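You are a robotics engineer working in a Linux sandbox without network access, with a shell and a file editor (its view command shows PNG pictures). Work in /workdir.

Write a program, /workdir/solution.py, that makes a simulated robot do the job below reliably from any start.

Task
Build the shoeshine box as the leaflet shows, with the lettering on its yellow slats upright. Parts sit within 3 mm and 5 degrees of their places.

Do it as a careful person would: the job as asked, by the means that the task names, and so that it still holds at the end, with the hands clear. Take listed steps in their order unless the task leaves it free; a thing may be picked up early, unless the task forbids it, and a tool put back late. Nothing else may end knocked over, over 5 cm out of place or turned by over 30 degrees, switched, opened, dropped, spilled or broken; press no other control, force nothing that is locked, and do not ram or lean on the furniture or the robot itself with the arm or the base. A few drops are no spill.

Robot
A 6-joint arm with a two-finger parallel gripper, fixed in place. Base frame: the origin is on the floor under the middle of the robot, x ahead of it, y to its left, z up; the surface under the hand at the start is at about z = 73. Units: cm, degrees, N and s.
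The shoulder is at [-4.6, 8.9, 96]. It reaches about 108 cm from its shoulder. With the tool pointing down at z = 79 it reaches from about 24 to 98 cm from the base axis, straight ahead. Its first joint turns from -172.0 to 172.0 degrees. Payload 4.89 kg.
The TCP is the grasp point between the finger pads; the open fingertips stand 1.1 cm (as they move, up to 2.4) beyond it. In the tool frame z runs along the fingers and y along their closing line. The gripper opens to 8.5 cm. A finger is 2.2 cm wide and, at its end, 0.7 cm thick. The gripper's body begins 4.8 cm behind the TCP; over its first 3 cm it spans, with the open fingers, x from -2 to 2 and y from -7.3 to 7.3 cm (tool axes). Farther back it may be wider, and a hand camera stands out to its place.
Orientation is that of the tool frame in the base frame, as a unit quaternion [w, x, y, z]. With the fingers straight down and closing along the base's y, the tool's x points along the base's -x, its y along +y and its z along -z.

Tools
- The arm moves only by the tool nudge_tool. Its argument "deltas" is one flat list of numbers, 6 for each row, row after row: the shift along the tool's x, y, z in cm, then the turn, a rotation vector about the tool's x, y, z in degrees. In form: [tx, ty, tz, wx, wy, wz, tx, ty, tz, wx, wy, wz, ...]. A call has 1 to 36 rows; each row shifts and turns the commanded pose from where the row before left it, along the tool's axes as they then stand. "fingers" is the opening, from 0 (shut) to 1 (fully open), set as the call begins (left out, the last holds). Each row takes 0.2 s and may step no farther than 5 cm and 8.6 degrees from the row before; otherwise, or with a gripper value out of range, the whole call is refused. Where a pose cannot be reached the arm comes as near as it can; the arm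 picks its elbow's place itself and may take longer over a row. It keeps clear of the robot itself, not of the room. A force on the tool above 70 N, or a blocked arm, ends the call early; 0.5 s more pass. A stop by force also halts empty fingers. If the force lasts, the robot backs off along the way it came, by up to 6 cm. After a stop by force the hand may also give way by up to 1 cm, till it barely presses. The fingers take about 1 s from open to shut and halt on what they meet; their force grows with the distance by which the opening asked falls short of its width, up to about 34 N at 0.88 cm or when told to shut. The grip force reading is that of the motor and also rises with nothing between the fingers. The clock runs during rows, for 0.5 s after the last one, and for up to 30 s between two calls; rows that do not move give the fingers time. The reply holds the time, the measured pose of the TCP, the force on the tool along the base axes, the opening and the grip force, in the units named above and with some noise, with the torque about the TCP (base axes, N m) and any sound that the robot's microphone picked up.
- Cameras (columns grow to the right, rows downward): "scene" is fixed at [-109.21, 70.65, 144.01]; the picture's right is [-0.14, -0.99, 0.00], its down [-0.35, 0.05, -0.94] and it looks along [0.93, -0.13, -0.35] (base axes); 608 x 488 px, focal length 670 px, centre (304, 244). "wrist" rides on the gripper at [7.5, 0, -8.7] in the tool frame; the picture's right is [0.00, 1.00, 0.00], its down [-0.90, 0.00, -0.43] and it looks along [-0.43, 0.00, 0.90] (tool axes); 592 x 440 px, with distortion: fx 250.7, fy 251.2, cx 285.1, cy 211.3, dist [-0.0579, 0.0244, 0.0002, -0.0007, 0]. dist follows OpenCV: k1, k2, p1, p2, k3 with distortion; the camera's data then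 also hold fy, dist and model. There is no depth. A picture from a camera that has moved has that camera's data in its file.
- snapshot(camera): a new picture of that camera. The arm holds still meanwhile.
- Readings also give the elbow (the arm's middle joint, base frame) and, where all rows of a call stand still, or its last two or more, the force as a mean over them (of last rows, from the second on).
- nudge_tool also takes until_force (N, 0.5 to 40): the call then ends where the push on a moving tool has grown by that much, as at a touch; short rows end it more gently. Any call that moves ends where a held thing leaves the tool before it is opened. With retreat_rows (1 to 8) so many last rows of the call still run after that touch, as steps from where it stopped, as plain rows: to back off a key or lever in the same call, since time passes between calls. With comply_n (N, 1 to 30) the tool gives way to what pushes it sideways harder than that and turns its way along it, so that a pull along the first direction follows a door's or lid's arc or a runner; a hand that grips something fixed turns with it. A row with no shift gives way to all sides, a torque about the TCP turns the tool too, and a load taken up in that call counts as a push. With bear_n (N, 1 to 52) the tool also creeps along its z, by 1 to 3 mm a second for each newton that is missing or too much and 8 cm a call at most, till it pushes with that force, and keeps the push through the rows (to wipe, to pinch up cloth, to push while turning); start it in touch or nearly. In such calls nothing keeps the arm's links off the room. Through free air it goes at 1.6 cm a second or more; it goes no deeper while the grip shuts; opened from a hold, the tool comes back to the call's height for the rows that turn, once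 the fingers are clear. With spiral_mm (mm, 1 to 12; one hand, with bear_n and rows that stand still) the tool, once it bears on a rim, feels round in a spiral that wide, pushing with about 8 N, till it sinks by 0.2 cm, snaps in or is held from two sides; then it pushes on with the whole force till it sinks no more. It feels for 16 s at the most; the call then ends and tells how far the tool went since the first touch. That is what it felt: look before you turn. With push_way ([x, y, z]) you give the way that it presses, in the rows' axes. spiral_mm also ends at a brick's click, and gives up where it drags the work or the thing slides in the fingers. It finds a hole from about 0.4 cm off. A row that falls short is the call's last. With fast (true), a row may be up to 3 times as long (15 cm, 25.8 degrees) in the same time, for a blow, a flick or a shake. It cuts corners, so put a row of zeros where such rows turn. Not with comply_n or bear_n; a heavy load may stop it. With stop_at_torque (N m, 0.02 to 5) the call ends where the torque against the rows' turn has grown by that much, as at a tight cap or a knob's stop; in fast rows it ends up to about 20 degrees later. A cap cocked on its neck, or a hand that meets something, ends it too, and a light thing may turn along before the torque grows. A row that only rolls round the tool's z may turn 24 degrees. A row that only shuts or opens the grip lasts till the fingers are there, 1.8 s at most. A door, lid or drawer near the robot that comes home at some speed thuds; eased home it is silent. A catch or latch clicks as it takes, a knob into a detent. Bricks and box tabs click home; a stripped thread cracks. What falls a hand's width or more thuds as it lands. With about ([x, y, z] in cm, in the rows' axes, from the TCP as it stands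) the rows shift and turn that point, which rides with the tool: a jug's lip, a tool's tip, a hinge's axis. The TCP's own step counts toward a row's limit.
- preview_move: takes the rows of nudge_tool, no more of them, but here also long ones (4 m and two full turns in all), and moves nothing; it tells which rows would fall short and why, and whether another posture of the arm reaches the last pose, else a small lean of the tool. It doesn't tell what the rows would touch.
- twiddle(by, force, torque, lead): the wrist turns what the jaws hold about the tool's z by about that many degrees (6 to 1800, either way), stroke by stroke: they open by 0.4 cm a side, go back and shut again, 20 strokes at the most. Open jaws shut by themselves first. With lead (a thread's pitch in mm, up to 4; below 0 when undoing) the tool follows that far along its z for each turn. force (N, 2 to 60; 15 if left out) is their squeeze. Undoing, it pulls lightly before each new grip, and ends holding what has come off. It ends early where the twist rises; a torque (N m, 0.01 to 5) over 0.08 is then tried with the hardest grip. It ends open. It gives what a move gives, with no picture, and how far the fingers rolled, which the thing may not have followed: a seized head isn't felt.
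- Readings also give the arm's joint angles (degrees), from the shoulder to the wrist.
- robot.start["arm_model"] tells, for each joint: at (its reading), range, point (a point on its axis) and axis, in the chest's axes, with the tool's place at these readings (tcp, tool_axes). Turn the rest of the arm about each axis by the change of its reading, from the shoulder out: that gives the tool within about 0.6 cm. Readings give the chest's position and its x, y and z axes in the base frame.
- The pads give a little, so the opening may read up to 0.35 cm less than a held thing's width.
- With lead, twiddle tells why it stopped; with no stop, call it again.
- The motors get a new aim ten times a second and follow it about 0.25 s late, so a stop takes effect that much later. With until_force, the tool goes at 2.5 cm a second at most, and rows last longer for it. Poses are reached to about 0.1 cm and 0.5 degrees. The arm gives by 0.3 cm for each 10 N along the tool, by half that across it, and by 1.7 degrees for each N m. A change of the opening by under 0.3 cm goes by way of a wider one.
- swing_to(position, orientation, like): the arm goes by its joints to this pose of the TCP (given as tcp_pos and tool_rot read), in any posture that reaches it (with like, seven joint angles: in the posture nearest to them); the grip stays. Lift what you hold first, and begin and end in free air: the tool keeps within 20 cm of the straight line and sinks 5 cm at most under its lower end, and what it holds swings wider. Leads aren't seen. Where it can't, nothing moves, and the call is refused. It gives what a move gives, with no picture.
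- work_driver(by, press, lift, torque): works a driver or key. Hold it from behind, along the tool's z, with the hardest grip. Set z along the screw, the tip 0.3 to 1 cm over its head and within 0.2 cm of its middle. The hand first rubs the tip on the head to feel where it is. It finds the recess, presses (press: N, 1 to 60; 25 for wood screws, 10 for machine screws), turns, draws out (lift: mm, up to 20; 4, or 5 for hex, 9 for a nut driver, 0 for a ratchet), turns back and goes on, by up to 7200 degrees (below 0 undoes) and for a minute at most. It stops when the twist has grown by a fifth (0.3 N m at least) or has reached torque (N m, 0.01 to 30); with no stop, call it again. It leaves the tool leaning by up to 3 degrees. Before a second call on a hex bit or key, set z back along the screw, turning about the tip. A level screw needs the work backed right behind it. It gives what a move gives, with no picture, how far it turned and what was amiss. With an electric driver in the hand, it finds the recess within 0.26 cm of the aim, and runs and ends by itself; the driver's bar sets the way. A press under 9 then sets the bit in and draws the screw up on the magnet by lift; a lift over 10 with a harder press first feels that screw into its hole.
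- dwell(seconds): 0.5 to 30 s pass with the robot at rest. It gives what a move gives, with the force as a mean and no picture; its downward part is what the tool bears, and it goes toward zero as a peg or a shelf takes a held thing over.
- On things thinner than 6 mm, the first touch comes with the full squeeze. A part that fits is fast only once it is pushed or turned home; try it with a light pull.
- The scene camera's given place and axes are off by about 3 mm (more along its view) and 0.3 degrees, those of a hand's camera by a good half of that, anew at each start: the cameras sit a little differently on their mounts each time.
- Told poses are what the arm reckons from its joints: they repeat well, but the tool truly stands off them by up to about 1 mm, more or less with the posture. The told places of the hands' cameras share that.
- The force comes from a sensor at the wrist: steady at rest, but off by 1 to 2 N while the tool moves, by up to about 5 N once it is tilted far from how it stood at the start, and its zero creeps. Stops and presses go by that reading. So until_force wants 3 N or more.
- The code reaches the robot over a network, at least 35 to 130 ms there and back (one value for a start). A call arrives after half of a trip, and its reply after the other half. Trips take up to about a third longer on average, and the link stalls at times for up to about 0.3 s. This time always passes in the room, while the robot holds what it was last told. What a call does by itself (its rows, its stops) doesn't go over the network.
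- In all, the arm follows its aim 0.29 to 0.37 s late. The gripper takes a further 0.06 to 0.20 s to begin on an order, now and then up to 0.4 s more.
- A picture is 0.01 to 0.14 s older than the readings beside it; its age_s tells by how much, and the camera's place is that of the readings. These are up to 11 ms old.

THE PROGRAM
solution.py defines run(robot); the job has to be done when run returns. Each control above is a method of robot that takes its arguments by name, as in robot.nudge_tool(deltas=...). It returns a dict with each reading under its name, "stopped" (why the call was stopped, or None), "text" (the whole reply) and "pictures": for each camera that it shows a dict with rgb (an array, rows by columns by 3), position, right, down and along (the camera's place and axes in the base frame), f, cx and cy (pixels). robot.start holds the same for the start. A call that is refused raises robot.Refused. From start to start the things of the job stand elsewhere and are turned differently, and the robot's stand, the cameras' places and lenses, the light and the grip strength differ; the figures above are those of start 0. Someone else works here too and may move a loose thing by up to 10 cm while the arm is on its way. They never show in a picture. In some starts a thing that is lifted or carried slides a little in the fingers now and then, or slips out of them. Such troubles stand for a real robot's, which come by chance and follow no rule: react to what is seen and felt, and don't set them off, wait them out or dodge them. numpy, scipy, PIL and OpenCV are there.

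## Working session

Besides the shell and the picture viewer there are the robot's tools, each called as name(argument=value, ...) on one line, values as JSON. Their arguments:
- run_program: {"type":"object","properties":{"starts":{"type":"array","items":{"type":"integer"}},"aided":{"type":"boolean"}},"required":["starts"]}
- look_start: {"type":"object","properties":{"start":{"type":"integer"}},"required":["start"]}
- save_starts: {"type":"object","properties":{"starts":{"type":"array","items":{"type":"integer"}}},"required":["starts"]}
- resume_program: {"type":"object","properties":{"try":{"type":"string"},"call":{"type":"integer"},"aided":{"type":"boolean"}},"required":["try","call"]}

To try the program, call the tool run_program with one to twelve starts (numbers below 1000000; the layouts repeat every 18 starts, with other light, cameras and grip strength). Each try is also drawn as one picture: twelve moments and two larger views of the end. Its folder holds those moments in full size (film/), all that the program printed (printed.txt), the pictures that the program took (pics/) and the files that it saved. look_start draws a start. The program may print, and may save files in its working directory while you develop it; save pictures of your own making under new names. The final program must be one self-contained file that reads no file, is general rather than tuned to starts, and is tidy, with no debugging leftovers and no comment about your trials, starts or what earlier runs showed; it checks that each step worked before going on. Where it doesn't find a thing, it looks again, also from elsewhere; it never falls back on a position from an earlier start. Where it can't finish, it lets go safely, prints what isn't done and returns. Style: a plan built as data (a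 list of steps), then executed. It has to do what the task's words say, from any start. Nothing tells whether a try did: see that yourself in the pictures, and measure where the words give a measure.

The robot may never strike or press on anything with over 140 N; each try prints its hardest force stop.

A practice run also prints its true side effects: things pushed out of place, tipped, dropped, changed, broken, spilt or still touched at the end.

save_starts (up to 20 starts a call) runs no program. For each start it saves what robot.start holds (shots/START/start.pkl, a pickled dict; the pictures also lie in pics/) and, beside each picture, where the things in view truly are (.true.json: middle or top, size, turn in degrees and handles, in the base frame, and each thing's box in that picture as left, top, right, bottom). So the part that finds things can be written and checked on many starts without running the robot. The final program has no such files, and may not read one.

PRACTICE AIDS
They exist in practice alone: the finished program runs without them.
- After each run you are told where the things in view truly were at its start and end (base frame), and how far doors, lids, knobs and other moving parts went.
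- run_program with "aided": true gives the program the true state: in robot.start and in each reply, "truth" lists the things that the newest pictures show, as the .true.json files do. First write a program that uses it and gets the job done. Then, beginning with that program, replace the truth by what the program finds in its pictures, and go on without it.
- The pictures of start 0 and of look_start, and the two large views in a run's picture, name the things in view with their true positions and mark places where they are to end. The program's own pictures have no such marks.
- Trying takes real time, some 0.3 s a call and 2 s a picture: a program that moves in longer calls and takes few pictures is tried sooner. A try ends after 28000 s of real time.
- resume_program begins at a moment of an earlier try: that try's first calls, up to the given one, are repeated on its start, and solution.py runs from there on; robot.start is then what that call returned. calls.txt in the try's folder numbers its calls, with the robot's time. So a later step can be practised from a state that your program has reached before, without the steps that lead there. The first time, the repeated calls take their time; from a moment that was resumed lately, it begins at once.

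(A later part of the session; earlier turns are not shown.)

```bash
cd /workdir && cat src/a_base.py src/b_shapes.py src/c_vision.py
```

```text
"""Builds the shoeshine box of the leaflet. Lengths are in cm, poses are 4 x 4 matrices."""
import copy
import functools
import itertools
from dataclasses import dataclass, replace

import cv2
import numpy as np
from scipy import ndimage
from scipy.spatial import ConvexHull
from scipy.spatial.transform import Rotation

TABLE = 73.0
LOW, HIGH, CELL = np.array([-30.0, -15.0]), np.array([110.0, 110.0]), 0.5  # the mapped area and its grain
X, Y, Z = np.eye(3)


class Trouble(Exception):
    """An action did not work out."""


def note(*words):
    print(*words, flush=True)


# ---------------------------------------------------------------- poses

def pose(position=(0, 0, 0), rotation=None):
    T = np.eye(4)
    T[:3, 3] = position
    if rotation is not None:
        T[:3, :3] = rotation
    return T


def matrix(rotvec):
    return cv2.Rodrigues(np.array(rotvec, float))[0]


def rotvec(R):
    return Rotation.from_matrix(R[:3, :3]).as_rotvec()


def shift(x=0.0, y=0.0, z=0.0):
    return pose((x, y, z))


def turn(axis, degrees):
    return pose(rotation=matrix(np.asarray(axis) * np.radians(degrees)))


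def inv(T):
    return pose(-T[:3, :3].T @ T[:3, 3], T[:3, :3].T)


def apply(T, points):
    return np.asarray(points) @ T[:3, :3].T + T[:3, 3]


def raised(T, height):
    return shift(z=height) @ T


def unit(v):
    return v / (np.linalg.norm(v, axis=-1, keepdims=True) + 1e-12)


def wrap(degrees):
    return (degrees + 180.0) % 360.0 - 180.0


def heading(v):
    return float(np.degrees(np.arctan2(v[1], v[0])))


def gap(A, B):
    """Distance and angle between two poses."""
    return np.linalg.norm(A[:3, 3] - B[:3, 3]), np.degrees(np.linalg.norm(rotvec(inv(A) @ B)))


def lean_and_yaw(R):
    """Splits a rotation into a lean (rotation vector) that follows a turn about the vertical."""
    axis = np.cross(Z, R[:3, 2])
    lean = unit(axis) * np.arctan2(np.linalg.norm(axis), R[2, 2])
    return lean, heading(matrix(-lean) @ R[:3, 0])


def tilt(T):
    """Angle between a pose's z axis and the vertical, either way up."""
    return float(np.degrees(np.arccos(min(1.0, abs(T[2, 2])))))


def slant(tool):
    """How far the fingers point away from straight down."""
    return float(np.degrees(np.arccos(np.clip(-tool[2, 2], -1, 1))))


DOWN = turn(Y, 180)


def hand_pose(position, yaw, lean=(0, 0, 0)):
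    """Fingers down, with the hand camera looking toward the heading yaw."""
    return pose(position, matrix(lean)) @ turn(Z, yaw) @ DOWN


# ---------------------------------------------------------------- shapes

class Shape:
    """A union of convex solids, each given as (corners, colour), sampled along its edges and faces."""

    def __init__(self, name, solids, circles=(), flips=(), spacing=0.4):
        self.name = name
        self.flips = [np.eye(4)] + [turn(axis, 180) for axis in flips]
        self.hulls = [ConvexHull(np.array(corners, float)) for corners, _ in solids]
        self.colours = [colour for _, colour in solids]
        self.solids = [hull.points[hull.vertices] for hull in self.hulls]
        planes = [np.unique(hull.equations.round(5), axis=0) for hull in self.hulls]
        most = max(map(len, planes))
        self.planes = np.array([np.resize(p, (most, 4)) for p in planes], np.float32)
        self.corners = np.vstack(self.solids)
        self.middle, self.half = (self.corners.min(0) + self.corners.max(0)) / 2, np.ptp(self.corners, axis=0) / 2
        self.radius = np.linalg.norm(self.corners - self.middle, axis=1).max()
        self.sample_edges(circles, spacing)
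        self.sample_faces(1.5 * spacing)
        points = np.vstack([self.corners, self.edge, self.skin[::3]])
        self.probes = points[np.unique(np.floor(points / (1.3 * spacing)), axis=0, return_index=True)[1]]
        self.probes = np.unique(np.vstack([self.corners, self.probes]), axis=0)

    def distance(self, points):
        """How far points lie outside the shape; below zero inside."""
        points = np.asarray(points, np.float32)
        return (self.planes[..., :3] @ points.T + self.planes[..., 3:]).max(1).min(0)

    def nearest(self, points, limit):
        """The least distance of any of the points, up to a limit."""
        points = points[(np.abs(points - self.middle) < self.half + limit).all(1)]
        return min(limit, self.distance(points).min()) if len(points) else limit

    def hit(self, origin, rays):
        """For each ray, the multiple of its length at which it enters the shape."""
        result = np.full(len(rays), np.inf)
        near = np.linalg.norm(np.cross(unit(rays), self.middle - origin), axis=1) < self.radius
        if near.any():
            rate = self.planes[..., :3] @ rays[near].T.astype(np.float32)
            rate[np.abs(rate) < 1e-7] = 1e-7
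            t = -(self.planes[..., :3] @ origin.astype(np.float32) + self.planes[..., 3])[..., None] / rate
            enter, leave = np.where(rate < 0, t, -np.inf).max(1), np.where(rate > 0, t, np.inf).min(1)
            result[near] = np.where((enter < leave) & (enter > 0), enter, np.inf).min(0)
        return result

    def sample_edges(self, circles, spacing):
        rows = []
        for hull, colour in zip(self.hulls, self.colours):
            for i, face in enumerate(hull.simplices):
                for k, j in enumerate(hull.neighbors[i]):
                    n1, n2 = hull.equations[i, :3], hull.equations[j, :3]
                    if i < j and n1 @ n2 < 0.999:
                        a, b = hull.points[np.delete(face, k)]
                        count = int(round(np.linalg.norm(b - a) / spacing))
                        rows += [[*a + (b - a) * (s + 0.5) / count, *unit(b - a), *n1, *n2, colour]
                                 for s in range(count)]
        rows = np.array(rows)
        point, n1, n2 = rows[:, :3], rows[:, 6:9], rows[:, 9:12]
        bare = [self.distance(point + 0.03 * a - 0.01 * unit(b - a * (a * b).sum(1)[:, None])) > 0
                for a, b in ((n1, n2), (n2, n1))]
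        rows = [*rows[bare[0] & bare[1]]]
        for centre, radius, up in circles:
            for angle in np.arange(12) * np.pi / 6:
                out = np.array([np.cos(angle), np.sin(angle), 0])
                rows.append([*centre + radius * out, *np.cross(Z, out), *up * Z, *-out, self.colours[0]])
        rows = np.array(rows)
        self.edge, self.edge_way = rows[:, :3], rows[:, 3:6]
        self.edge_normals, self.edge_colour = rows[:, 6:12].reshape(-1, 2, 3), rows[:, 12].astype(int)

    def sample_faces(self, spacing):
        rows, rng = [], np.random.default_rng(0)
        for hull, colour in zip(self.hulls, self.colours):
            for face, plane in zip(hull.simplices, hull.equations):
                a, b, c = hull.points[face]
                count = np.linalg.norm(np.cross(b - a, c - a)) / 2 / spacing ** 2
                rows += [[*p, *plane[:3], colour]
                         for p in rng.dirichlet([1, 1, 1], int(count + rng.random())) @ [a, b, c]]
        rows = np.array(rows)
        rows = rng.permutation(rows[self.distance(rows[:, :3] + 0.03 * rows[:, 3:6]) > 0])
        self.skin, self.skin_normal, self.skin_colour = rows[:, :3], rows[:, 3:6], rows[:, 6].astype(int)


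def block(xs, ys, zs):
    return np.array(list(itertools.product(xs, ys, zs)), float)


def both(half):
    return -half, half


def mirrored(outline):
    return list(outline) + [(a, -b) for a, b in outline]


def slab(outline, zs):
    return [(x, y, z) for x, y in outline for z in zs]


def bevelled(xs, ys, root, tip, bevel=0.13, length=0.2):
    """A block that narrows at its tip."""
    inset = np.array([bevel, -bevel])
    neck = tip - np.sign(tip - root) * length
    return np.vstack([block(xs, ys, (root, neck)), block(xs + inset, ys + inset, [tip])])


def slotted_board(half_x, half_y, half_z, half_slot):
    zs = both(half_z)
    solids = [block(both(SLOT_X - 0.65), both(half_slot), zs)]
    for s in (-1, 1):
        solids.append(block(both(half_x), (s * half_slot, s * half_y), zs))
        solids.append(block((s * (SLOT_X + 0.65), s * half_x), both(half_slot), zs))
    return [(solid, BROWN) for solid in solids]


def end_panel():
    gable = [(x, s * y, z) for x in both(0.6) for s in (-1, 1) for y, z in ((7.4, 0), (7.4, 7.5), (2.8, 13.5))]
    ribs = [bevelled((0.6, 1.4), (y - 0.45, y + 0.45), 0, 7.3) for y in (-6.95, -5.15, 5.15, 6.95)]
    tenons = [bevelled(both(0.6), both(3.0), 0, -1.3), bevelled(both(0.6), both(1.5), 13.5, 14.8, 0.18, 0.28)]
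    return [(gable, BLUE)] + [(solid, TAN) for solid in tenons + ribs]


def notched_slat():
    teeth = [(-10.35, -5.35), (-4.65, -0.35), (0.35, 4.65), (5.35, 10.35)]
    bar = bevelled(both(10.35), both(0.4), 0.55, -1.75)
    return [(bar, RED)] + [(bevelled(xs, both(0.4), 0.55, 1.75), RED) for xs in teeth]


def tread(outline, height, pegs):
    outline = np.array(mirrored(outline))
    rubber = outline * (1 - 0.2 / outline.max(0))
    ring = [(np.cos(a), np.sin(a)) for a in np.arange(8) * np.pi / 4]
    peg = np.array(slab(0.4 * np.array(ring), (0, -0.75)) + slab(0.27 * np.array(ring), [-1.0]))
    solids = [(slab(outline, (0, height)), TAN), (slab(rubber, (height, height + 0.3)), DARK)]
    return solids + [(peg + x * X, TAN) for x in pegs]


BLUE, RED, YELLOW, BROWN, TAN, PAPER, DARK = range(7)
SLOT_X, GROOVE_Y, NOTCH_X, HOLES_X = 11.0, 6.05, 5.0, (4.0, 7.6)

FLOOR = Shape("floor board", slotted_board(13.5, 8.2, 0.8, 3.05), flips=(Z,))
PANEL = Shape("end panel", end_panel())
SLAT = Shape("yellow slat", [(bevelled(both(10.35), both(0.4), 1.75, -1.75), YELLOW)], flips=(Z,))
NOTCHED = Shape("notched slat", notched_slat(), flips=(Z,))
DIVIDER = Shape("divider", [(bevelled(both(0.3), both(5.4), 5.85, 0, 0.1, 0.15), TAN),
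                            (block(both(0.3), both(6.9), (5.85, 8.2)), TAN)], flips=(Z,))
TOP = Shape("top board", slotted_board(12.8, 2.8, 0.7, 1.55), flips=(X, Y, Z),
            circles=[(np.array([s * x, 0, 0.7 * up]), 0.45, up) for x in HOLES_X for s in (-1, 1) for up in (-1, 1)])
SOLE = Shape("sole tread", tread([(-5.35, 1.9), (-5.05, 2.25), (-0.35, 2.85), (3.6, 2.25), (4.5, 1.85),
                                  (5.15, 1.1), (5.35, 0.4)], 1.0, (-2.45, 1.15)), spacing=0.25)
HEEL = Shape("heel tread", tread([(-3.7, 1.3), (-3.5, 1.95), (-3.0, 2.4), (-2.3, 2.55), (3.35, 2.35),
                                  (3.7, 2.0)], 1.6, (-0.9, 2.7)), spacing=0.25)
LEAFLET = Shape("leaflet", [([(x, y, z) for x in both(21.0) for y, z in ((0, 0), (12.3, 26.5), (19.3, 0))], PAPER)],
                spacing=1.2)
LETTERING = ("  ######  ###  ###   ######  ######       ######  ###  ###  ##  ###  ###  ###### ",
             " ###  ##  ###  ###  ###  ##  ###         ###  ##  ###  ###  ##  #### ###  ###    ",
             "  ###     ########  ##   ##  ###          ####    ########  ##  ########  ###    ",
             "    ###   ########  ##   ##  #####          ####  ########  ##  ########  #####  ",
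             "     #### ###  ###  ##   ##  ###              ### ###  ###  ##  ########  ###    ",
             " ###  ### ###  ###  ###  ##  ###         ###  ### ###  ###  ##  ### ####  ###    ",
             "  ######  ###  ###   #####   ######       ######  ###  ###  ##  ###  ###  ###### ")


def fingertip(width):
    """How far the fingertips stand beyond the TCP at this opening."""
    return -3.27 + np.sqrt(5.715 ** 2 - (width / 2 - 0.48) ** 2)


def hand_shape(width):
    """The gripper at an opening, with its camera, in the tool frame."""
    return hand_at(round(min(max(float(width), 0.0), 8.5), 1))


@functools.cache
def hand_at(width):
    def link(half_x, *joints):
        return [(x, y + 0.6 * dy, z + 0.6 * dz) for x in both(half_x) for y, z in joints
                for dy, dz in ((1, 0), (0.7, 0.7), (0, 1), (-0.7, 0.7), (-1, 0), (0, -1), (0.7, -0.7))]

    tip, w = fingertip(width), width / 2
    elbow = 5.6 + 0.9 * np.sqrt(width / 8.5), -6.3 - 2.3 * width / 8.5
    finger = [block(both(1.1), (w, w + 0.65), (tip - 3.75, tip)),
              block(both(0.8), (w + 0.6, w + 1.3), (tip - 4.0, tip - 0.65)),
              link(1.35, (w + 0.75, tip - 4.3), (w + 2.4, tip - 4.9)),
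              link(1.95, (w + 0.75, tip - 4.9), (1.27, -7.5)),
              link(1.35, (w + 2.4, tip - 4.9), elbow, (3.5, -9.5))]
    ring = [(3.8 * np.cos(a), 3.8 * np.sin(a)) for a in np.arange(12) * np.pi / 6]
    solids = [np.multiply(solid, (1, s, 1)) for s in both(1) for solid in finger]
    solids += [np.vstack([block(both(1.5), both(2.2), [-4.85]), block(both(1.5), both(4.2), (-8.2, -10.2))]),
               slab(ring, (-10.2, -19.0)), block((-5.5, -3.3), both(1.3), (-12.0, -8.2)),
               [(x, y, z) for y in both(1.3) for x, z in ((6.35, -9.4), (8.75, -8.3), (9.75, -10.5), (7.4, -11.6))],
               [(x, y, z) for y in both(0.6) for x, z in ((3.7, -12.6), (3.7, -11.6), (6.8, -10.3), (7.2, -11.1))]]
    return Shape("hand", [(solid, DARK) for solid in solids], spacing=0.8)


# ---------------------------------------------------------------- pictures

# For each colour: the range of its hue (degrees), and the saturations at which it begins, is full, fades and ends.
COLOURS = {BLUE: (-125, -85, (0.10, 0.22, 8, 9)), RED: (15, 36, (0.22, 0.42, 8, 9)),
           YELLOW: (62, 78, (0.28, 0.48, 8, 9)), BROWN: (44, 54, (0.12, 0.28, 8, 9)),
           TAN: (52, 65, (0.09, 0.26, 0.7, 1.0)), PAPER: (46, 68, (0.02, 0.15, 0.28, 0.42)),
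           DARK: (-180, 180, (-2, -1, 0.12, 0.24))}
EDGE = DARK  # where the colours are stacked for a search, edges take the place of grey


class Thing:
    """A part and its pose, as far as that is known."""

    def __init__(self, shape, T=None):
        self.shape, self.T, self.lost = shape, T, T is None
        self.moves = self.doubts = 0

    @property
    def middle(self):
        return apply(self.T, self.shape.middle)

    @property
    def corners(self):
        return apply(self.T, self.shape.corners)

    def distance(self, points):
        return self.shape.distance(apply(inv(self.T), points))

    def moved(self, step):
        """Its pose after a shift and a turn about its middle, given as six numbers."""
        return pose(self.middle + step[:3], matrix(step[3:])) @ pose(-self.middle) @ self.T


class Camera:
    """What is learned about a camera: how it sits on its mount, and its colour cast."""

    def __init__(self):
        self.mount, self.balance = np.eye(4), np.ones(3)


class View:
    """A picture freed from lens distortion, with its camera and the parts' colours in it."""
    MARGIN = 10

    def __init__(self, picture, device, tool, width, body=((), ())):
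        self.device, self.tool, self.width = device, tool, width
        axes = np.transpose([picture["right"], picture["down"], picture["along"]])
        self.told = pose(picture["position"], Rotation.from_matrix(axes).as_matrix())
        f, cx, cy = picture["f"], picture["cx"] - 0.5, picture["cy"] - 0.5
        self.f, self.centre = f, np.array([cx, cy]) + self.MARGIN
        lens = np.array([[f, 0, cx], [0, picture.get("fy", f), cy], [0, 0, 1]])
< truncated lines 351-427 >
...nalg.norm(self.told[:3, 3] - self.tool[:3, 3]) < 15:
            return self.outline(solids[:11], self.tool)
        mask = self.outline(solids, self.tool)
        for middle, radius in zip(*body):
            pixel, local = self.project(middle)
            cv2.circle(mask, np.rint(pixel).astype(int).tolist(), int(self.f * radius / max(local[2], 10)), 1, -1)
        return mask


def sample(layer, pixels):
    pixels = pixels.astype(np.float32)
    return cv2.remap(layer, pixels[..., 0], pixels[..., 1], cv2.INTER_LINEAR, borderMode=cv2.BORDER_REPLICATE)


def hidden(view, points, things):
    """Which of the points lie behind one of the things."""
    eye = view.camera[:3, 3]
    rays = points - eye
    rays *= 1 - 0.06 / np.linalg.norm(rays, axis=1, keepdims=True)
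    result = np.zeros(len(points), bool)
    for thing in things:
        result |= thing.shape.hit(apply(inv(thing.T), eye), rays @ thing.T[:3, :3]) < 1
    return result


def visible_edges(view, thing, others):
    """The edge samples that a view shows, and for each whether it lies on an outline or on a crease."""
    shape, T = thing.shape, thing.T
    facing = np.einsum("ijk,ik->ij", shape.edge_normals, unit(apply(inv(T), view.camera[:3, 3]) - shape.edge))
    points = apply(T, shape.edge + 0.02 * shape.edge_normals.sum(1))
    keep = np.flatnonzero((facing.max(1) > 0) & view.shows(points))
    if len(keep):
        keep = keep[~hidden(view, points[keep], [thing] + others)]
    return keep, facing[keep].min(1) <= 0


def visible_skin(view, thing, others, most=250):
    """The face samples that a view shows."""
    shape, T = thing.shape, thing.T
    skin, normal = shape.skin[:most], shape.skin_normal[:most]
    facing = (normal * unit(apply(inv(T), view.camera[:3, 3]) - skin)).sum(1)
    points = apply(T, skin + 0.02 * normal)
    keep = np.flatnonzero((facing > 0.15) & view.shows(points))
    return keep[~hidden(view, points[keep], [thing] + others)] if len(keep) else keep


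# ---------------------------------------------------------------- fitting shapes to pictures

def match_edges(view, thing, seen, reach, pivot=0.0):
    """Looks across each visible edge for a step in the picture, up to reach pixels off.

    Gives how the edge's place depends on the thing's pose and on the camera's mount, the offsets and their weights.
    """
    shape, T = thing.shape, thing.T
    keep, rim = seen
    points = apply(T, shape.edge[keep])
    pixels, local = view.project(points)
    along = view.project(points + 0.1 * shape.edge_way[keep] @ T[:3, :3].T)[0] - pixels
    length = np.linalg.norm(along, axis=1) * local[:, 2] / (0.1 * view.f)
    along = unit(along)
    across = along[:, ::-1] * [1, -1]
    outward = view.project(points + 0.1 * shape.edge_normals[keep].sum(1) @ T[:3, :3].T)[0] - pixels
    across *= np.where((across * outward).sum(1) < 0, -1, 1)[:, None]

    steps = np.arange(-np.ceil(reach) - 1.5, np.ceil(reach) + 1.6, 0.5)
    line = pixels[:, None] + steps[:, None] * across[:, None]
    profile = sum(sample(view.image, line + k * along[:, None]) for k in (-1, 0, 1)) / 3
    change = profile[:, 2:] - profile[:, :-2]
    grey = change.mean(2, keepdims=True)
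    slope = np.sqrt(grey[..., 0] ** 2 + 3 * ((change - grey) ** 2).sum(2))
    slope *= (90 / (30 + profile.mean((1, 2))))[:, None] ** 0.7
    before, strength, after, steps = slope[:, 1:-3], slope[:, 2:-2], slope[:, 3:-1], steps[3:-3]
    tint = view.tint(shape.edge_colour[keep], line)
    inside, outside = np.maximum(tint[:, :-6], tint[:, 2:-4]), tint[:, 6:]
    fitting = np.where(rim[:, None], inside * (1 - 0.6 * outside), 0.4 * np.maximum(inside, outside)) + 0.03
    worth = np.clip((strength - 3) / 15, 0, 1) * fitting * ((strength >= before) & (strength > after))
    best = np.arange(len(keep)), (worth * np.minimum(strength, 60) ** 0.3
                                  * np.exp(-0.5 * (steps / (0.7 * reach)) ** 2)).argmax(1)
    a, b, c = before[best], strength[best], after[best]
    offset = steps[best[1]] + 0.5 * np.clip(0.5 * (a - c) / (a - 2 * b + c - 1e-6), -0.5, 0.5)

    by_camera = np.c_[across, -(across * local[:, :2]).sum(1) / local[:, 2]] * view.f / local[:, 2:]
    by_world = by_camera @ view.camera[:3, :3].T
    rates = np.c_[by_world, np.cross(points - pivot, by_world), -by_camera, -np.cross(local, by_camera)]
    return rates, offset, worth[best] * np.minimum(1, 1.5 * length)


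def certainty(shifts, turns, R=np.eye(3)):
    """The weight of a belief about a pose, from its doubt in cm and in degrees along the axes R."""
    doubt = np.r_[np.broadcast_to(shifts, 3), np.radians(np.broadcast_to(turns, 3))]
    axes = np.kron(np.eye(2), R)
    return axes @ np.diag(doubt ** -2.0) @ axes.T


def fit(things, views, others, reaches, beliefs=None, cameras=(), rigid=False):
    """Moves the things, and the mounts of the named cameras, till the edges lie on those in the views.

    A belief is a pose and its certainty. Rigid things move as one with the first of them.
    """
    members = list(things[:1] if rigid else things) + list(cameras)
    seen, places = {}, {}
    for reach in reaches:
        prior = np.kron(np.eye(len(members)), certainty(1.5, 12.0))
        pull = np.zeros(len(prior))
        for member, (T, weight) in (beliefs or {}).items():
            if member in cameras:
                off = np.r_[(inv(member.mount) @ T)[:3, 3], rotvec(inv(member.mount) @ T)]
            else:
                off = np.r_[apply(T, member.shape.middle) - member.middle, rotvec(T @ inv(member.T))]
            own = slice(6 * members.index(member), 6 * members.index(member) + 6)
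            prior[own, own] += weight
            pull[own] = weight @ off
        rows = []
        for thing in things:
            if thing not in places or np.abs(thing.corners - places[thing]).max() > 0.25:
                around = [other for other in dict.fromkeys([*others, *things]) if other is not thing]
                seen[thing], places[thing] = [visible_edges(view, thing, around) for view in views], thing.corners
            leader = things[0] if rigid else thing
            for view, (keep, rim) in zip(views, seen[thing]):
                chosen = rim | (reach < 2.6)
                if chosen.sum() > 2:
                    rates, offset, weight = match_edges(view, thing, (keep[chosen], rim[chosen]), reach, leader.middle)
                    columns = np.concatenate([np.arange(6) + 6 * members.index(member)
                                              for member in (leader, view.device) if member in members])
                    rows.append((columns, rates[:, :len(columns)], offset, weight / max(1.0, weight.sum() / 60)))
        step = np.zeros(len(pull))
        for scale in (0.8, 0.5, 0.35, 0.3):
            normal, push = prior.copy(), pull.copy()
            for columns, rates, offset, weight in rows:
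                weight = 3.0 / reach * weight / (1 + ((offset - rates @ step[columns]) / (scale * reach)) ** 2) ** 2
                normal[np.ix_(columns, columns)] += rates.T @ (rates * weight[:, None])
                push[columns] += rates.T @ (weight * offset)
            step = np.linalg.solve(normal, push)
        for member, change in zip(members, step.reshape(-1, 6)):
            if member in cameras:
                member.mount = member.mount @ pose(change[:3], matrix(change[3:]))
            else:
                move = member.moved(change) @ inv(member.T)
                for thing in things if rigid else [member]:
                    thing.T = move @ thing.T


def agreement(thing, views, others):
    """How well the views bear a pose out, from 0 to 1, and on how many outline samples that rests."""
    others = [other for other in others if other is not thing]
    edges, faces = [np.zeros(0)], [np.zeros(0)]
    for view in views:
        keep, rim = visible_edges(view, thing, others)
        if rim.sum() > 2:
            _, offset, weight = match_edges(view, thing, (keep[rim], rim[rim]), 1.5)
            edges.append(np.minimum(1, 3 * weight) * np.exp(-0.5 * (offset / 0.9) ** 2))
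            keep = visible_skin(view, thing, others)
            if len(keep):
                faces.append(view.tint(thing.shape.skin_colour[keep],
                                       view.project(apply(thing.T, thing.shape.skin[keep]))[0]))
    edges, faces = np.concatenate(edges), np.concatenate(faces)
    return edges.sum() / (len(edges) + 5) * min(1.0, (faces.sum() + 1) / (len(faces) + 2) / 0.6), len(edges)


# ---------------------------------------------------------------- finding shapes

class Cloud:
    """How much each spot above the table has each colour, taken over several views."""

    def __init__(self, views, low=LOW, high=HIGH, without=()):
        self.low = np.r_[low, TABLE - 1.0]
        self.count = ((np.r_[high, TABLE + 19.0] - self.low) / CELL).astype(int) + 1
        total = np.zeros((*self.count[::-1], 8), np.float32)
        for view in views:
            rows, columns = np.indices(view.size[::-1])
            steep = -unit(view.rays(np.c_[columns.ravel(), rows.ravel()]))[:, 2].reshape(rows.shape)
            weight = np.float32(view.clear_of(without) * np.clip(steep, 0, 1) ** 2)
            layers = np.dstack(view.layers[:EDGE] + [view.edges(), np.full_like(view.clear, 255)]) * weight[..., None]
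            halves = [np.ascontiguousarray(half, np.uint8) for half in np.dsplit(layers, 2)]
            for k in range(self.count[2]):
                plane = np.c_[CELL * np.eye(4, 2), np.r_[self.low + k * CELL * Z, 1]]
                warp = view.lens @ inv(view.camera)[:3] @ plane
                for i, half in enumerate(halves):
                    total[k, ..., 4 * i:4 * i + 4] += cv2.warpPerspective(
                        half, warp, tuple(self.count[:2]), flags=cv2.WARP_INVERSE_MAP | cv2.INTER_LINEAR)
        self.values = np.ascontiguousarray(np.moveaxis(total[..., :7] / (total[..., 7:] + 40), 3, 0))

    def spots(self, colour, height, least):
        """The places at a height that have a colour."""
        k = int(round((height - self.low[2]) / CELL))
        j, i = np.nonzero(self.values[colour, k] > least)
        return self.low + CELL * np.c_[i, j, np.full(len(i), k)]

    def cells(self, points, colours):
        i, j, k = np.moveaxis(np.rint(points / CELL).astype(int), -1, 0)
        return ((colours * self.count[2] + k) * self.count[1] + j) * self.count[0] + i

    def smooth(self, points, colours):
        i, j, k = np.moveaxis((points - self.low) / CELL, -1, 0)
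        stack = self.values.reshape(-1, *self.values.shape[2:])
        k = np.clip(k, 0, self.count[2] - 1) + colours * self.count[2]
        return ndimage.map_coordinates(stack, [k, j, i], order=1, prefilter=False)


def template(shape, attitude):
    """Points of a shape and around it, with the colours that they should and should not have."""
    colour, R = shape.colours[0], attitude[:3, :3]
    rng = np.random.default_rng(0)
    upper = shape.edge_normals @ R[2]
    rim = rng.permutation(np.flatnonzero((upper.max(1) > 0.4) & (shape.edge_colour == colour)))[:60]
    side = shape.edge_normals[rim, upper[rim].argmin(1)]
    inside = shape.edge[rim] - 0.1 * side
    around = shape.edge[rim] + 0.08 * shape.radius ** 0.5 * 3 * side + 0.3 * R[2]
    skin = np.flatnonzero((shape.skin_normal @ R[2] > -0.5) & (shape.skin_colour == colour))[:50]
    rubber = np.flatnonzero((shape.skin_normal @ R[2] > 0.7) & (shape.skin_colour == DARK))[:30]
    around = around[shape.distance(around) > 0.3]
    groups = [(inside, colour, 0.4), (shape.skin[skin], colour, 0.4), (around, colour, -0.6),
              (shape.edge[rim], EDGE, 0.5), (around + 0.5 * R[2], EDGE, -0.3)]
    if len(rubber):
        core = shape.middle + 0.7 * (shape.skin[rubber] - shape.middle)
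        groups = [(inside, colour, 1.0), (core, colour, -0.8), (around, colour, -0.5), (shape.edge[rim], EDGE, 0.5)]
    if shape is LEAFLET:
        sheet = shape.skin[(shape.skin[:, 2] < 8) & (shape.skin_normal[:, 1] < -0.5)][:80]
        foot = block(np.linspace(-20, 20, 30), [0], [0])
        groups = [(foot, EDGE, 0.4), (sheet, PAPER, 0.9), (foot - 1.5 * Y, PAPER, -0.4), (foot - 1.5 * Y, EDGE, -0.3)]
        for x in both(21):
            side = np.linspace((x, 0, 0), (x, 7.4, 15.9), 16)
            groups += [(side, EDGE, 0.4), (side[:6] * (1.08, 1, 0), PAPER, -0.2)]
    return (np.vstack([g[0] for g in groups]), np.concatenate([np.full(len(g[0]), g[1]) for g in groups]),
            np.concatenate([np.full(len(g[0]), g[2] / len(g[0])) for g in groups]))


def search(cloud, shape, attitude, most):
    """The best places and turns for a shape that lies in a given way, with their scores."""
    points, colours, weights = template(shape, attitude)
    points = apply(attitude, points)
    sure = np.flatnonzero((weights > 0) & (colours == colours[0]))
    anchor = points[sure[np.linalg.norm(points[sure] - points[sure].mean(0), axis=1).argmin()]]
    spots = cloud.spots(colours[0], anchor[2], 0.25)
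    if not len(spots):
        return []
    bases = cloud.cells(spots - cloud.low, 0)
    symmetric = any(abs((attitude @ flip @ inv(attitude))[2, 2] - 1) < 0.01 for flip in shape.flips[1:])
    yaws = np.arange(0, 180 if symmetric else 360, np.clip(35 / shape.radius, 2, 8))
    values = cloud.values.ravel()
    scores = np.array([values.take(bases[:, None] + cloud.cells(apply(turn(Z, yaw), points - anchor), colours),
                                   mode="clip") @ np.float32(weights) for yaw in yaws])
    found = []
    for flat in np.argsort(-scores.ravel())[:6000]:
        i, j = divmod(flat, len(spots))
        T = pose([*spots[j, :2], anchor[2]]) @ turn(Z, yaws[i]) @ pose(-anchor) @ attitude
        if scores[i, j] < max(0.1, 0.4 * scores.max()) or len(found) == most:
            break
        middle = apply(T, shape.middle)
        if all(shape.distance([apply(inv(other), middle)])[0] > 0.8 for _, other in found):
            found.append((scores[i, j], T))
    return found


def polish(cloud, thing):
    """Lets a pose climb to where the cloud fits it best, tilting as well; gives the score."""
    points, colours, weights = template(thing.shape, thing.T)
    rng = np.random.default_rng(0)
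    arms = np.maximum(np.ptp(thing.shape.corners, axis=0)[[1, 0, 0]], np.ptp(thing.shape.corners, axis=0)[[2, 2, 1]])
    spread = np.r_[0.4, 0.4, 0.4, 0.9 / arms]
    for shrink in 0.85 ** np.arange(12):
        steps = rng.normal(size=(50, 6)) * spread * shrink
        turns = Rotation.from_rotvec(steps[:, 3:] @ thing.T[:3, :3].T)
        local = (points - thing.shape.middle) @ thing.T[:3, :3].T
        trials = np.einsum("nij,pj->npi", turns.as_matrix(), local) + (thing.middle + steps[:, :3])[:, None]
        scores = cloud.smooth(trials, colours) @ weights
        best = np.argsort(-scores)[:8]
        thing.T = thing.moved(np.r_[steps[best, :3].mean(0), turns[best].as_rotvec().mean(0)])
    return scores[best].mean()
```

```bash
cd /workdir && sed -n 45,135p src/c_vision.py; cat src/d_scene.py src/e_arm.py
```

```text
    MARGIN = 10

    def __init__(self, picture, device, tool, width, body=((), ())):
        self.device, self.tool, self.width = device, tool, width
        axes = np.transpose([picture["right"], picture["down"], picture["along"]])
        self.told = pose(picture["position"], Rotation.from_matrix(axes).as_matrix())
        f, cx, cy = picture["f"], picture["cx"] - 0.5, picture["cy"] - 0.5
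        self.f, self.centre = f, np.array([cx, cy]) + self.MARGIN
        lens = np.array([[f, 0, cx], [0, picture.get("fy", f), cy], [0, 0, 1]])
        self.lens = np.array([[f, 0, self.centre[0]], [0, f, self.centre[1]], [0, 0, 1]])
        rgb = np.asarray(picture["rgb"], np.uint8)
        self.size = np.array(rgb.shape[1::-1]) + 2 * self.MARGIN
        maps = cv2.initUndistortRectifyMap(lens, np.array(picture.get("dist", [0.0] * 5), float), None, self.lens,
                                           tuple(self.size), cv2.CV_32FC1)
        self.image = cv2.remap(rgb, *maps, cv2.INTER_CUBIC, borderMode=cv2.BORDER_REPLICATE).astype(np.float32)
        self.clear = cv2.remap(np.ones(rgb.shape[:2], np.uint8), *maps, cv2.INTER_NEAREST)
        self.clear &= 1 - cv2.dilate(self.robot_outline(body), np.ones((7, 7), np.uint8))
        self.clear = cv2.erode(self.clear, np.ones((5, 5), np.uint8), borderValue=0)
        self.paint()

    def paint(self):
        """Works out how well each pixel fits each colour, from 0 to 255."""
        red, green, blue = cv2.split(cv2.GaussianBlur(self.image * np.float32(self.device.balance), (0, 0), 0.6))
        level = (red + green + blue) / 3 + 8
        a, b = (red - green) / level, ((red + green) / 2 - blue) / level
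        hue, saturation = np.degrees(np.arctan2(b, a)), np.hypot(a, b)
        slack = 3.0 + 150.0 / (1 + level * saturation) ** 1.3
        self.layers = [np.uint8(255 * np.exp(-0.5 * ((hue - np.clip(hue, low, high)) / slack) ** 2)
                                * np.interp(saturation, steps, (0, 1, 1, 0)))
                       for low, high, steps in COLOURS.values()]

    def edges(self):
        """How near each pixel is to a clear edge, from 0 to 255."""
        smooth = np.log(cv2.GaussianBlur(self.image, (0, 0), 0.8).clip(0) + 15)
        slope = np.hypot(cv2.Sobel(smooth, -1, 1, 0), cv2.Sobel(smooth, -1, 0, 1)).max(2)
        return cv2.blur(cv2.dilate(np.uint8(np.interp(slope, (0.15, 0.6), (0, 255))), np.ones((2, 2))), (2, 2), anchor=(0, 0))

    @property
    def camera(self):
        return self.told @ self.device.mount

    def project(self, points):
        local = apply(inv(self.camera), points)
        return local[..., :2] / np.maximum(local[..., 2:], 0.5) * self.f + self.centre, local

    def rays(self, pixels):
        flat = (np.asarray(pixels, float) - self.centre) / self.f
        return np.c_[flat, np.ones(len(flat))] @ self.camera[:3, :3].T

    def at(self, layer, pixels):
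        """A layer's values at the nearest pixels."""
        pixels = np.clip(np.rint(pixels), 0, self.size - 1).astype(int)
        return layer[pixels[..., 1], pixels[..., 0]]

    def tint(self, colours, pixels):
        """How well each pixel (or row of pixels) fits the colour named for it, from 0 to 1."""
        result = np.zeros(pixels.shape[:-1])
        for colour in np.unique(colours):
            chosen = pixels[colours == colour]
            result[colours == colour] = sample(self.layers[colour], chosen.reshape(len(chosen), -1, 2)).reshape(
                chosen.shape[:-1]) / 255
        return result

    def shows(self, points):
        pixels, local = self.project(points)
        return (local[:, 2] > 2) & (self.at(self.clear, pixels) > 0)

    def outline(self, solids, T):
        mask = np.zeros(self.size[::-1], np.uint8)
        for corners in solids:
            pixels, local = self.project(apply(T, corners))
            if local[:, 2].min() > 0.5:
                cv2.fillConvexPoly(mask, cv2.convexHull(np.rint(pixels * 4).astype(np.int32)), 1, shift=2)
        return mask

    def clear_of(self, things):
        """The pixels that show the room, but none of the things."""
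        clear = self.clear.copy()
        for thing in things:
            clear &= 1 - cv2.dilate(self.outline(thing.shape.solids, thing.T), np.ones((5, 5)))
        return clear

    def robot_outline(self, body):
        """The fingers; for a camera that stands apart from them, the whole hand and the balls that fill the arm."""
        solids = hand_shape(self.width).solids
        if np.linalg.norm(self.told[:3, 3] - self.tool[:3, 3]) < 15:
            return self.outline(solids[:11], self.tool)
        mask = self.outline(solids, self.tool)
        for middle, radius in zip(*body):
            pixel, local = self.project(middle)
            cv2.circle(mask, np.rint(pixel).astype(int).tolist(), int(self.f * radius / max(local[2], 10)), 1, -1)


# ---------------------------------------------------------------- the scene

def lying(height, axis=X, degrees=0):
    return shift(z=TABLE + height) @ turn(axis, degrees)


# How many there are of each shape, and the ways that it usually lies.
STOCK = {
    PANEL: (2, [lying(1.6)]),
    FLOOR: (1, [lying(0.8)]),
    DIVIDER: (3, [lying(0.5)]),
    TOP: (1, [lying(1.0), lying(2.1)]),
    NOTCHED: (2, [lying(2.0), lying(0.6, X, 90), lying(1.8, X, 50)]),
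    SLAT: (2, [lying(2.0), lying(0.6, X, 90), lying(1.8, X, 50)]),
    SOLE: (1, [lying(1.0), lying(1.6)]),
    HEEL: (1, [lying(1.0), lying(1.6)]),
}


def tumbled(shape, levels):
    """The many ways that a shape may lie after a fall, on things as high as the levels."""
    rolls = [turn(Y if shape.half[0] < 1.5 else X, degrees) for degrees in range(-150, 181, 30)]
    rolls += [turn(X if shape.half[0] < 1.5 else Y, degrees) for degrees in (-90, -30, -12, 12, 30, 90)]
    ways = []
    for T in rolls:
        if not any(np.allclose((T @ flip)[2], other[2], atol=0.01) for other in ways for flip in shape.flips):
            ways.append(T)
    return [raised(T, TABLE + level - apply(T, shape.corners)[:, 2].min()) for T in ways for level in levels]


# Moves that leave a shape's outline nearly the same.
ROCKING = [turn(Z, 180)] + [turn(axis, degrees) for axis in (X, Y) for degrees in both(10)]
LOOKALIKES = {PANEL: [turn(Z, 180)], NOTCHED: [turn(X, 180)], DIVIDER: [shift(y=1.5), shift(y=-1.5)],
              SOLE: ROCKING, HEEL: ROCKING}


def overlap(thing, other):
    """How deep two things reach into each other, where they do."""
    if np.linalg.norm(thing.middle - other.middle) > thing.shape.radius + other.shape.radius:
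        return 0.0
    return max(np.mean(b.distance(apply(a.T, a.shape.skin[:200])) < 0.15) for a, b in ((thing, other), (other, thing)))


def lettering(thing, views, others):
    """Above zero if a slat's lettering stands upright in its frame, below if it is upside down."""
    ink = cv2.GaussianBlur(np.float32([[c == "#" for c in row] for row in LETTERING]), (0, 0), 1.0, sigmaY=0.3)
    ink = (ink - ink.mean(1, keepdims=True)) - (ink - ink.mean(1, keepdims=True))[::-1, ::-1]
    x, z = np.meshgrid(np.linspace(-6, 6, ink.shape[1]), np.linspace(1.05, -1.05, ink.shape[0]))
    total = 0.0
    for view in views:
        toward = unit(apply(inv(thing.T), view.camera[:3, 3]))[1]
        side = np.sign(toward)
        points = apply(thing.T, np.c_[-side * x.ravel(), np.full(x.size, 0.42 * side), z.ravel()])
        free = view.shows(points) & ~hidden(view, points, [other for other in others if other is not thing])
        if abs(toward) > 0.2 and free.mean() > 0.3:
            free, shade = free.reshape(x.shape), sample(view.image, view.project(points)[0].reshape(*x.shape, 2))[..., 0]
            shade = (shade - (shade * free).sum(1, keepdims=True) / (free.sum(1, keepdims=True) + 1e-6)) * free
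            total -= (unit(shade.ravel()) @ unit(ink.ravel())) * abs(toward)
    return total


def settle(thing, views, others, reaches=(5, 3.5, 2.5, 1.5)):
    """Fits a rough pose and those that look like it, and keeps the best; gives how well the views bear it out."""
    quality = -1.0
    for twist in [np.eye(4)] + LOOKALIKES.get(thing.shape, []):
        trial = Thing(thing.shape, thing.T @ twist)
        fit([trial], views, others, reaches)
        value = agreement(trial, views, others)[0]
        if value > quality:
            quality, thing.T = value, trial.T
        if quality < 0.15:
            break
    if thing.shape is SLAT and lettering(thing, views, others) < 0:
        thing.T = thing.T @ turn(X, 180)
    return quality


def best_fit(thing, views, others, starts, weight, favour=0.03):
    """Fits from several poses and keeps the best, the first one in case of doubt; gives its agreement."""
    others, results = [other for other in others if other is not thing], []
    for T in starts:
        trial = Thing(thing.shape, T)
        fit([trial], views, others, (7, 4.5, 2.5, 1.5), {trial: (T, weight)})
        values, counts = np.transpose([agreement(trial, [view], others) for view in views])
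        counts = np.minimum(counts, 30)
        results.append((values @ counts / max(counts.sum(), 20), trial.T))
    quality, thing.T = max(results, key=lambda entry: entry[0] + favour * (entry is results[0]))
    return quality


def best_views(views, point, most):
    """The views that show a point from nearest by."""
    point = np.array([point])
    views = [view for view in views if view.shows(point + [[3, 0, 0], [-3, 0, 0], [0, 3, 0], [0, -3, 0]]).any()]
    return sorted(views, key=lambda view: np.linalg.norm(view.camera[:3, 3] - point))[:most]


def find(shape, count, attitudes, cloud, views, others, least=0.3):
    """Up to count things of a shape that the views show, besides the others."""
    rough = sorted((entry for attitude in attitudes for entry in search(cloud, shape, attitude, count + 3)),
                   key=lambda entry: -entry[0])
    trials = []
    for score, T in rough[:3 * count + 4 + len(attitudes) // 3]:
        thing = Thing(shape, T)
        trials += [(score, Thing(shape, T)), (polish(cloud, thing), thing)]
    found = []
    for _, thing in sorted(trials, key=lambda entry: -entry[0]):
        sure = [other for quality, other in found if quality > 0.7]
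        if len(sure) >= count or any(overlap(thing, other) > 0.3 for other in sure + others):
            continue
        around = others + sure
        quality = settle(thing, best_views(views, thing.middle, 7), around)
        if thing.corners[:, 2].min() > TABLE - 1.0:
            found.append((quality, thing))
    result = []
    for quality, thing in sorted(found, key=lambda entry: -entry[0]):
        if quality > least and len(result) < count and all(overlap(thing, other) < 0.3 for other in others + result):
            result.append(thing)
    return result


def find_leaflet(cloud, parts):
    """The leaflet, which faces the parts and stands clear of them."""
    middles = np.array([part.middle for part in parts])
    for _, T in search(cloud, LEAFLET, lying(0.0), 12):
        leaflet = Thing(LEAFLET, T)
        if leaflet.distance(middles).min() > 0 and apply(inv(T), middles)[:, 1].mean() < -5:
            return leaflet


def find_racks(views, things):
    """Spots at which something low and brown stands on the table, besides the things."""
    return Cloud(views, without=things).spots(BROWN, TABLE + 1.0, 0.42)


def white_balance(device, views):
    """Sets a camera's colour cast so that the table is grey."""
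    grid = block(range(-10, 90, 2), range(-10, 100, 2), [TABLE])
    grid = grid[np.abs(np.hypot(grid[:, 0], grid[:, 1]) - 65) < 20]
    colours = np.vstack([view.at(cv2.blur(view.image, (5, 5)), view.project(grid[view.shows(grid)])[0])
                         for view in views])
    colours = colours[(colours.mean(1) > 25) & (colours.mean(1) < 200)]
    colours, grey = colours / colours.mean(1, keepdims=True), np.ones(3)
    for radius in (0.2, 0.12, 0.07, 0.05, 0.05):
        near = colours[np.linalg.norm(colours - grey, axis=1) < radius]
        grey = np.median(near, 0) if len(near) > 20 else grey
    device.balance = 1 / grey
    for view in views:
        view.paint()


# ---------------------------------------------------------------- the arm

class Arm:
    """Moves the tool by rows and keeps the newest readings."""

    def __init__(self, robot):
        self.robot = robot
        model = robot.start["arm_model"]
        self.used = [i for i, axis in enumerate(model["axis"]) if np.any(axis)]
        chest = pose(robot.start["chest position"], np.transpose(robot.start["chest axes"]))
        self.axes = unit(np.array(model["axis"])[self.used] @ chest[:3, :3].T)
        self.pivots = apply(chest, np.array(model["point"])[self.used])
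        self.zero = np.radians(model["at"])[self.used]
        self.limits = np.radians(model["range"])[self.used]
        tool = Rotation.from_matrix(np.transpose(model["tool_axes"])).as_matrix()
        self.home = chest @ pose(model["tcp"], tool)
        self.base = self.pivots[0, :2]
        wrist = self.pivots[4] + self.axes[4] * ((self.pivots[5] - self.pivots[4]) @ self.axes[4])
        self.wrist, self.side = apply(inv(self.home), wrist), (wrist - self.pivots[0]) @ self.axes[1]
        self.balls = self.link_balls(wrist)
        self.read(robot.start)
        self.aim, self.stop = self.tool.copy(), ""

    def read(self, reply):
        w, x, y, z = reply["tool_rot"]
        self.reply = reply
        self.tool = pose(reply["tcp_pos"], Rotation.from_quat([x, y, z, w]).as_matrix())
        self.joints = np.radians(reply["joint angles"])[self.used]
        self.width = reply["gripper_width"]
        self.force = np.array(reply.get("mean force", reply["force"]), float)
        self.torque = np.array(reply["ft_torque"], float)

    def link_balls(self, third):
        """Balls that fill the arm's links, as (link, middle, radius)."""
        _, shoulder, elbow, first, second, flange = self.pivots
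        side = self.axes[1] * ((shoulder - elbow) @ self.axes[1])
        rods = [(1, shoulder, elbow + side, 6.0), (2, elbow, first, 4.6), (2, first - 3 * unit(second - first), second, 4.4),
                (4, second - 3 * unit(third - second), third, 4.4), (4, third - 3 * unit(flange - third), flange, 4.2)]
        return [(link, np.linspace(a, b, int(np.linalg.norm(b - a) / 4) + 2), radius) for link, a, b, radius in rods]

    def chain(self, joints):
        """The pose that each link has moved by, from the shoulder out."""
        links, T = [], np.eye(4)
        for axis, pivot, angle in zip(self.axes, self.pivots, joints - self.zero):
            R = matrix(axis * angle)
            T = T @ pose(pivot - R @ pivot, R)
            links.append(T)
        return links

    def solve(self, T):
        """The joint angles that put the tool at a pose in the arm's usual posture, or None."""
        swing, roll = self.swing(T) - self.swing(self.home), self.polar(T)[6] - self.polar(self.home)[6]
        joints = self.zero + np.radians([swing, 0, 0, 0, 0, swing - roll])
        for _ in range(14):
            links = np.array(self.chain(joints))
            reached = links[-1] @ self.home
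            miss = np.r_[T[:3, 3] - reached[:3, 3], 30 * cv2.Rodrigues(T[:3, :3] @ reached[:3, :3].T)[0].ravel()]
            if np.abs(miss).max() < 0.05:
                joints[5] = np.radians(wrap(np.degrees(joints[5])))
                low, high = np.degrees([joints - self.limits[:, 0], self.limits[:, 1] - joints])
                return joints if (low > [3, 3, 10, 3, 190, 3]).all() and (high > [3, 3, 7, 3, 12, 3]).all() else None
            axes = np.einsum("nij,nj->ni", links[:, :3, :3], self.axes)
            pivots = np.einsum("nij,nj->ni", links[:, :3, :3], self.pivots) + links[:, :3, 3]
            rates = np.c_[np.cross(axes, reached[:3, 3] - pivots), 30 * axes].T
            step = np.linalg.solve(rates.T @ rates + 0.5 * np.eye(6), rates.T @ miss)
            joints = joints + step / max(1.0, np.abs(step).max() / 0.5)
        return None

    def body(self, joints):
        """The middles and radii of the balls that fill the arm."""
        links = self.chain(joints)
        return (np.vstack([apply(links[link], middles) for link, middles, _ in self.balls]),
                np.concatenate([np.full(len(middles), radius) for _, middles, radius in self.balls]))

    def swing(self, T):
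        """The first joint's angle for a tool pose."""
        offset = apply(T, self.wrist)[:2] - self.base
        return heading(offset) - np.degrees(np.arcsin(min(1.0, self.side / np.linalg.norm(offset))))

    def polar(self, T):
        """Bearing, radius, height, lean and roll of a tool pose; the roll stays off the wrist's stop."""
        offset = T[:2, 3] - self.base
        lean, yaw = lean_and_yaw(T @ DOWN)
        swing = self.swing(T)
        return np.r_[heading(offset), np.linalg.norm(offset), T[2, 3], lean, wrap(yaw - swing) + swing]

    def from_polar(self, state):
        bearing, radius, height = np.radians(state[0]), state[1], state[2]
        xy = self.base + radius * np.array([np.cos(bearing), np.sin(bearing)])
        return hand_pose([*xy, height], state[6], state[3:6])

    def arc(self, A, B):
        """Poses from A to B that go round the robot's base."""
        a, b = self.polar(A), self.polar(B)
        length = np.hypot(np.radians(b[0] - a[0]) * max(a[1], b[1]), np.linalg.norm((b - a)[1:3]))
        angle = np.hypot(b[6] - a[6], np.degrees(np.linalg.norm((b - a)[3:6])))
        n = int(max(length / 3.5, angle / 7.0)) + 1
        return [self.from_polar(a + (b - a) * k / n) for k in range(1, n + 1)]

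    @staticmethod
    def line(A, B, step=3.0):
        distance, angle = gap(A, B)
        n = int(max(distance / step, angle / (2.0 * step))) + 1
        way, spin = B[:3, 3] - A[:3, 3], rotvec(inv(A) @ B)
        return [pose(A[:3, 3] + way * k / n, A[:3, :3] @ matrix(spin * k / n)) for k in range(1, n + 1)]

    def follow(self, path, **options):
        """Runs through the poses; tells whether the last one was reached without a stop."""
        self.stop = ""
        for first in range(0, len(path), 36):
            poses = [self.aim] + path[first:first + 36]
            steps = [inv(here) @ there for here, there in zip(poses, poses[1:])]
            rows = [float(value) for step in steps for value in (*step[:3, 3], *np.degrees(rotvec(step)))]
            try:
                self.read(self.robot.nudge_tool(deltas=rows, **options))
            except self.robot.Refused as refusal:
                raise Trouble(f"a move was refused: {refusal}") from refusal
            self.aim, self.stop = poses[-1], self.reply["stopped"] or ""
            distance, angle = gap(self.tool, self.aim)
            if "row's line" in self.stop:
                poses = [T for here, there in zip(poses, poses[1:]) for T in self.line(here, there, 0.04)]
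                self.aim = min(poses, key=lambda T: np.dot(gap(T, self.tool), (1.0, 0.02)))
                return False
            if self.stop or distance > 3.0 or angle > 8.0:
                self.aim = self.tool.copy()
                return False
        return True

    def rest(self, rows=3, **options):
        return self.follow([self.aim] * rows, **options)

    def trim(self):
        """In free air, takes out what a stop has left between the pose asked for and the pose reached."""
        for _ in range(2):
            goal, (distance, angle) = self.aim, gap(self.tool, self.aim)
            if distance < 0.17 and angle < 0.55:
                break
            self.aim = pose(self.tool[:3, 3], (self.tool if angle >= 0.55 else goal)[:3, :3])
            self.follow(self.line(self.aim, goal) + [goal])
```

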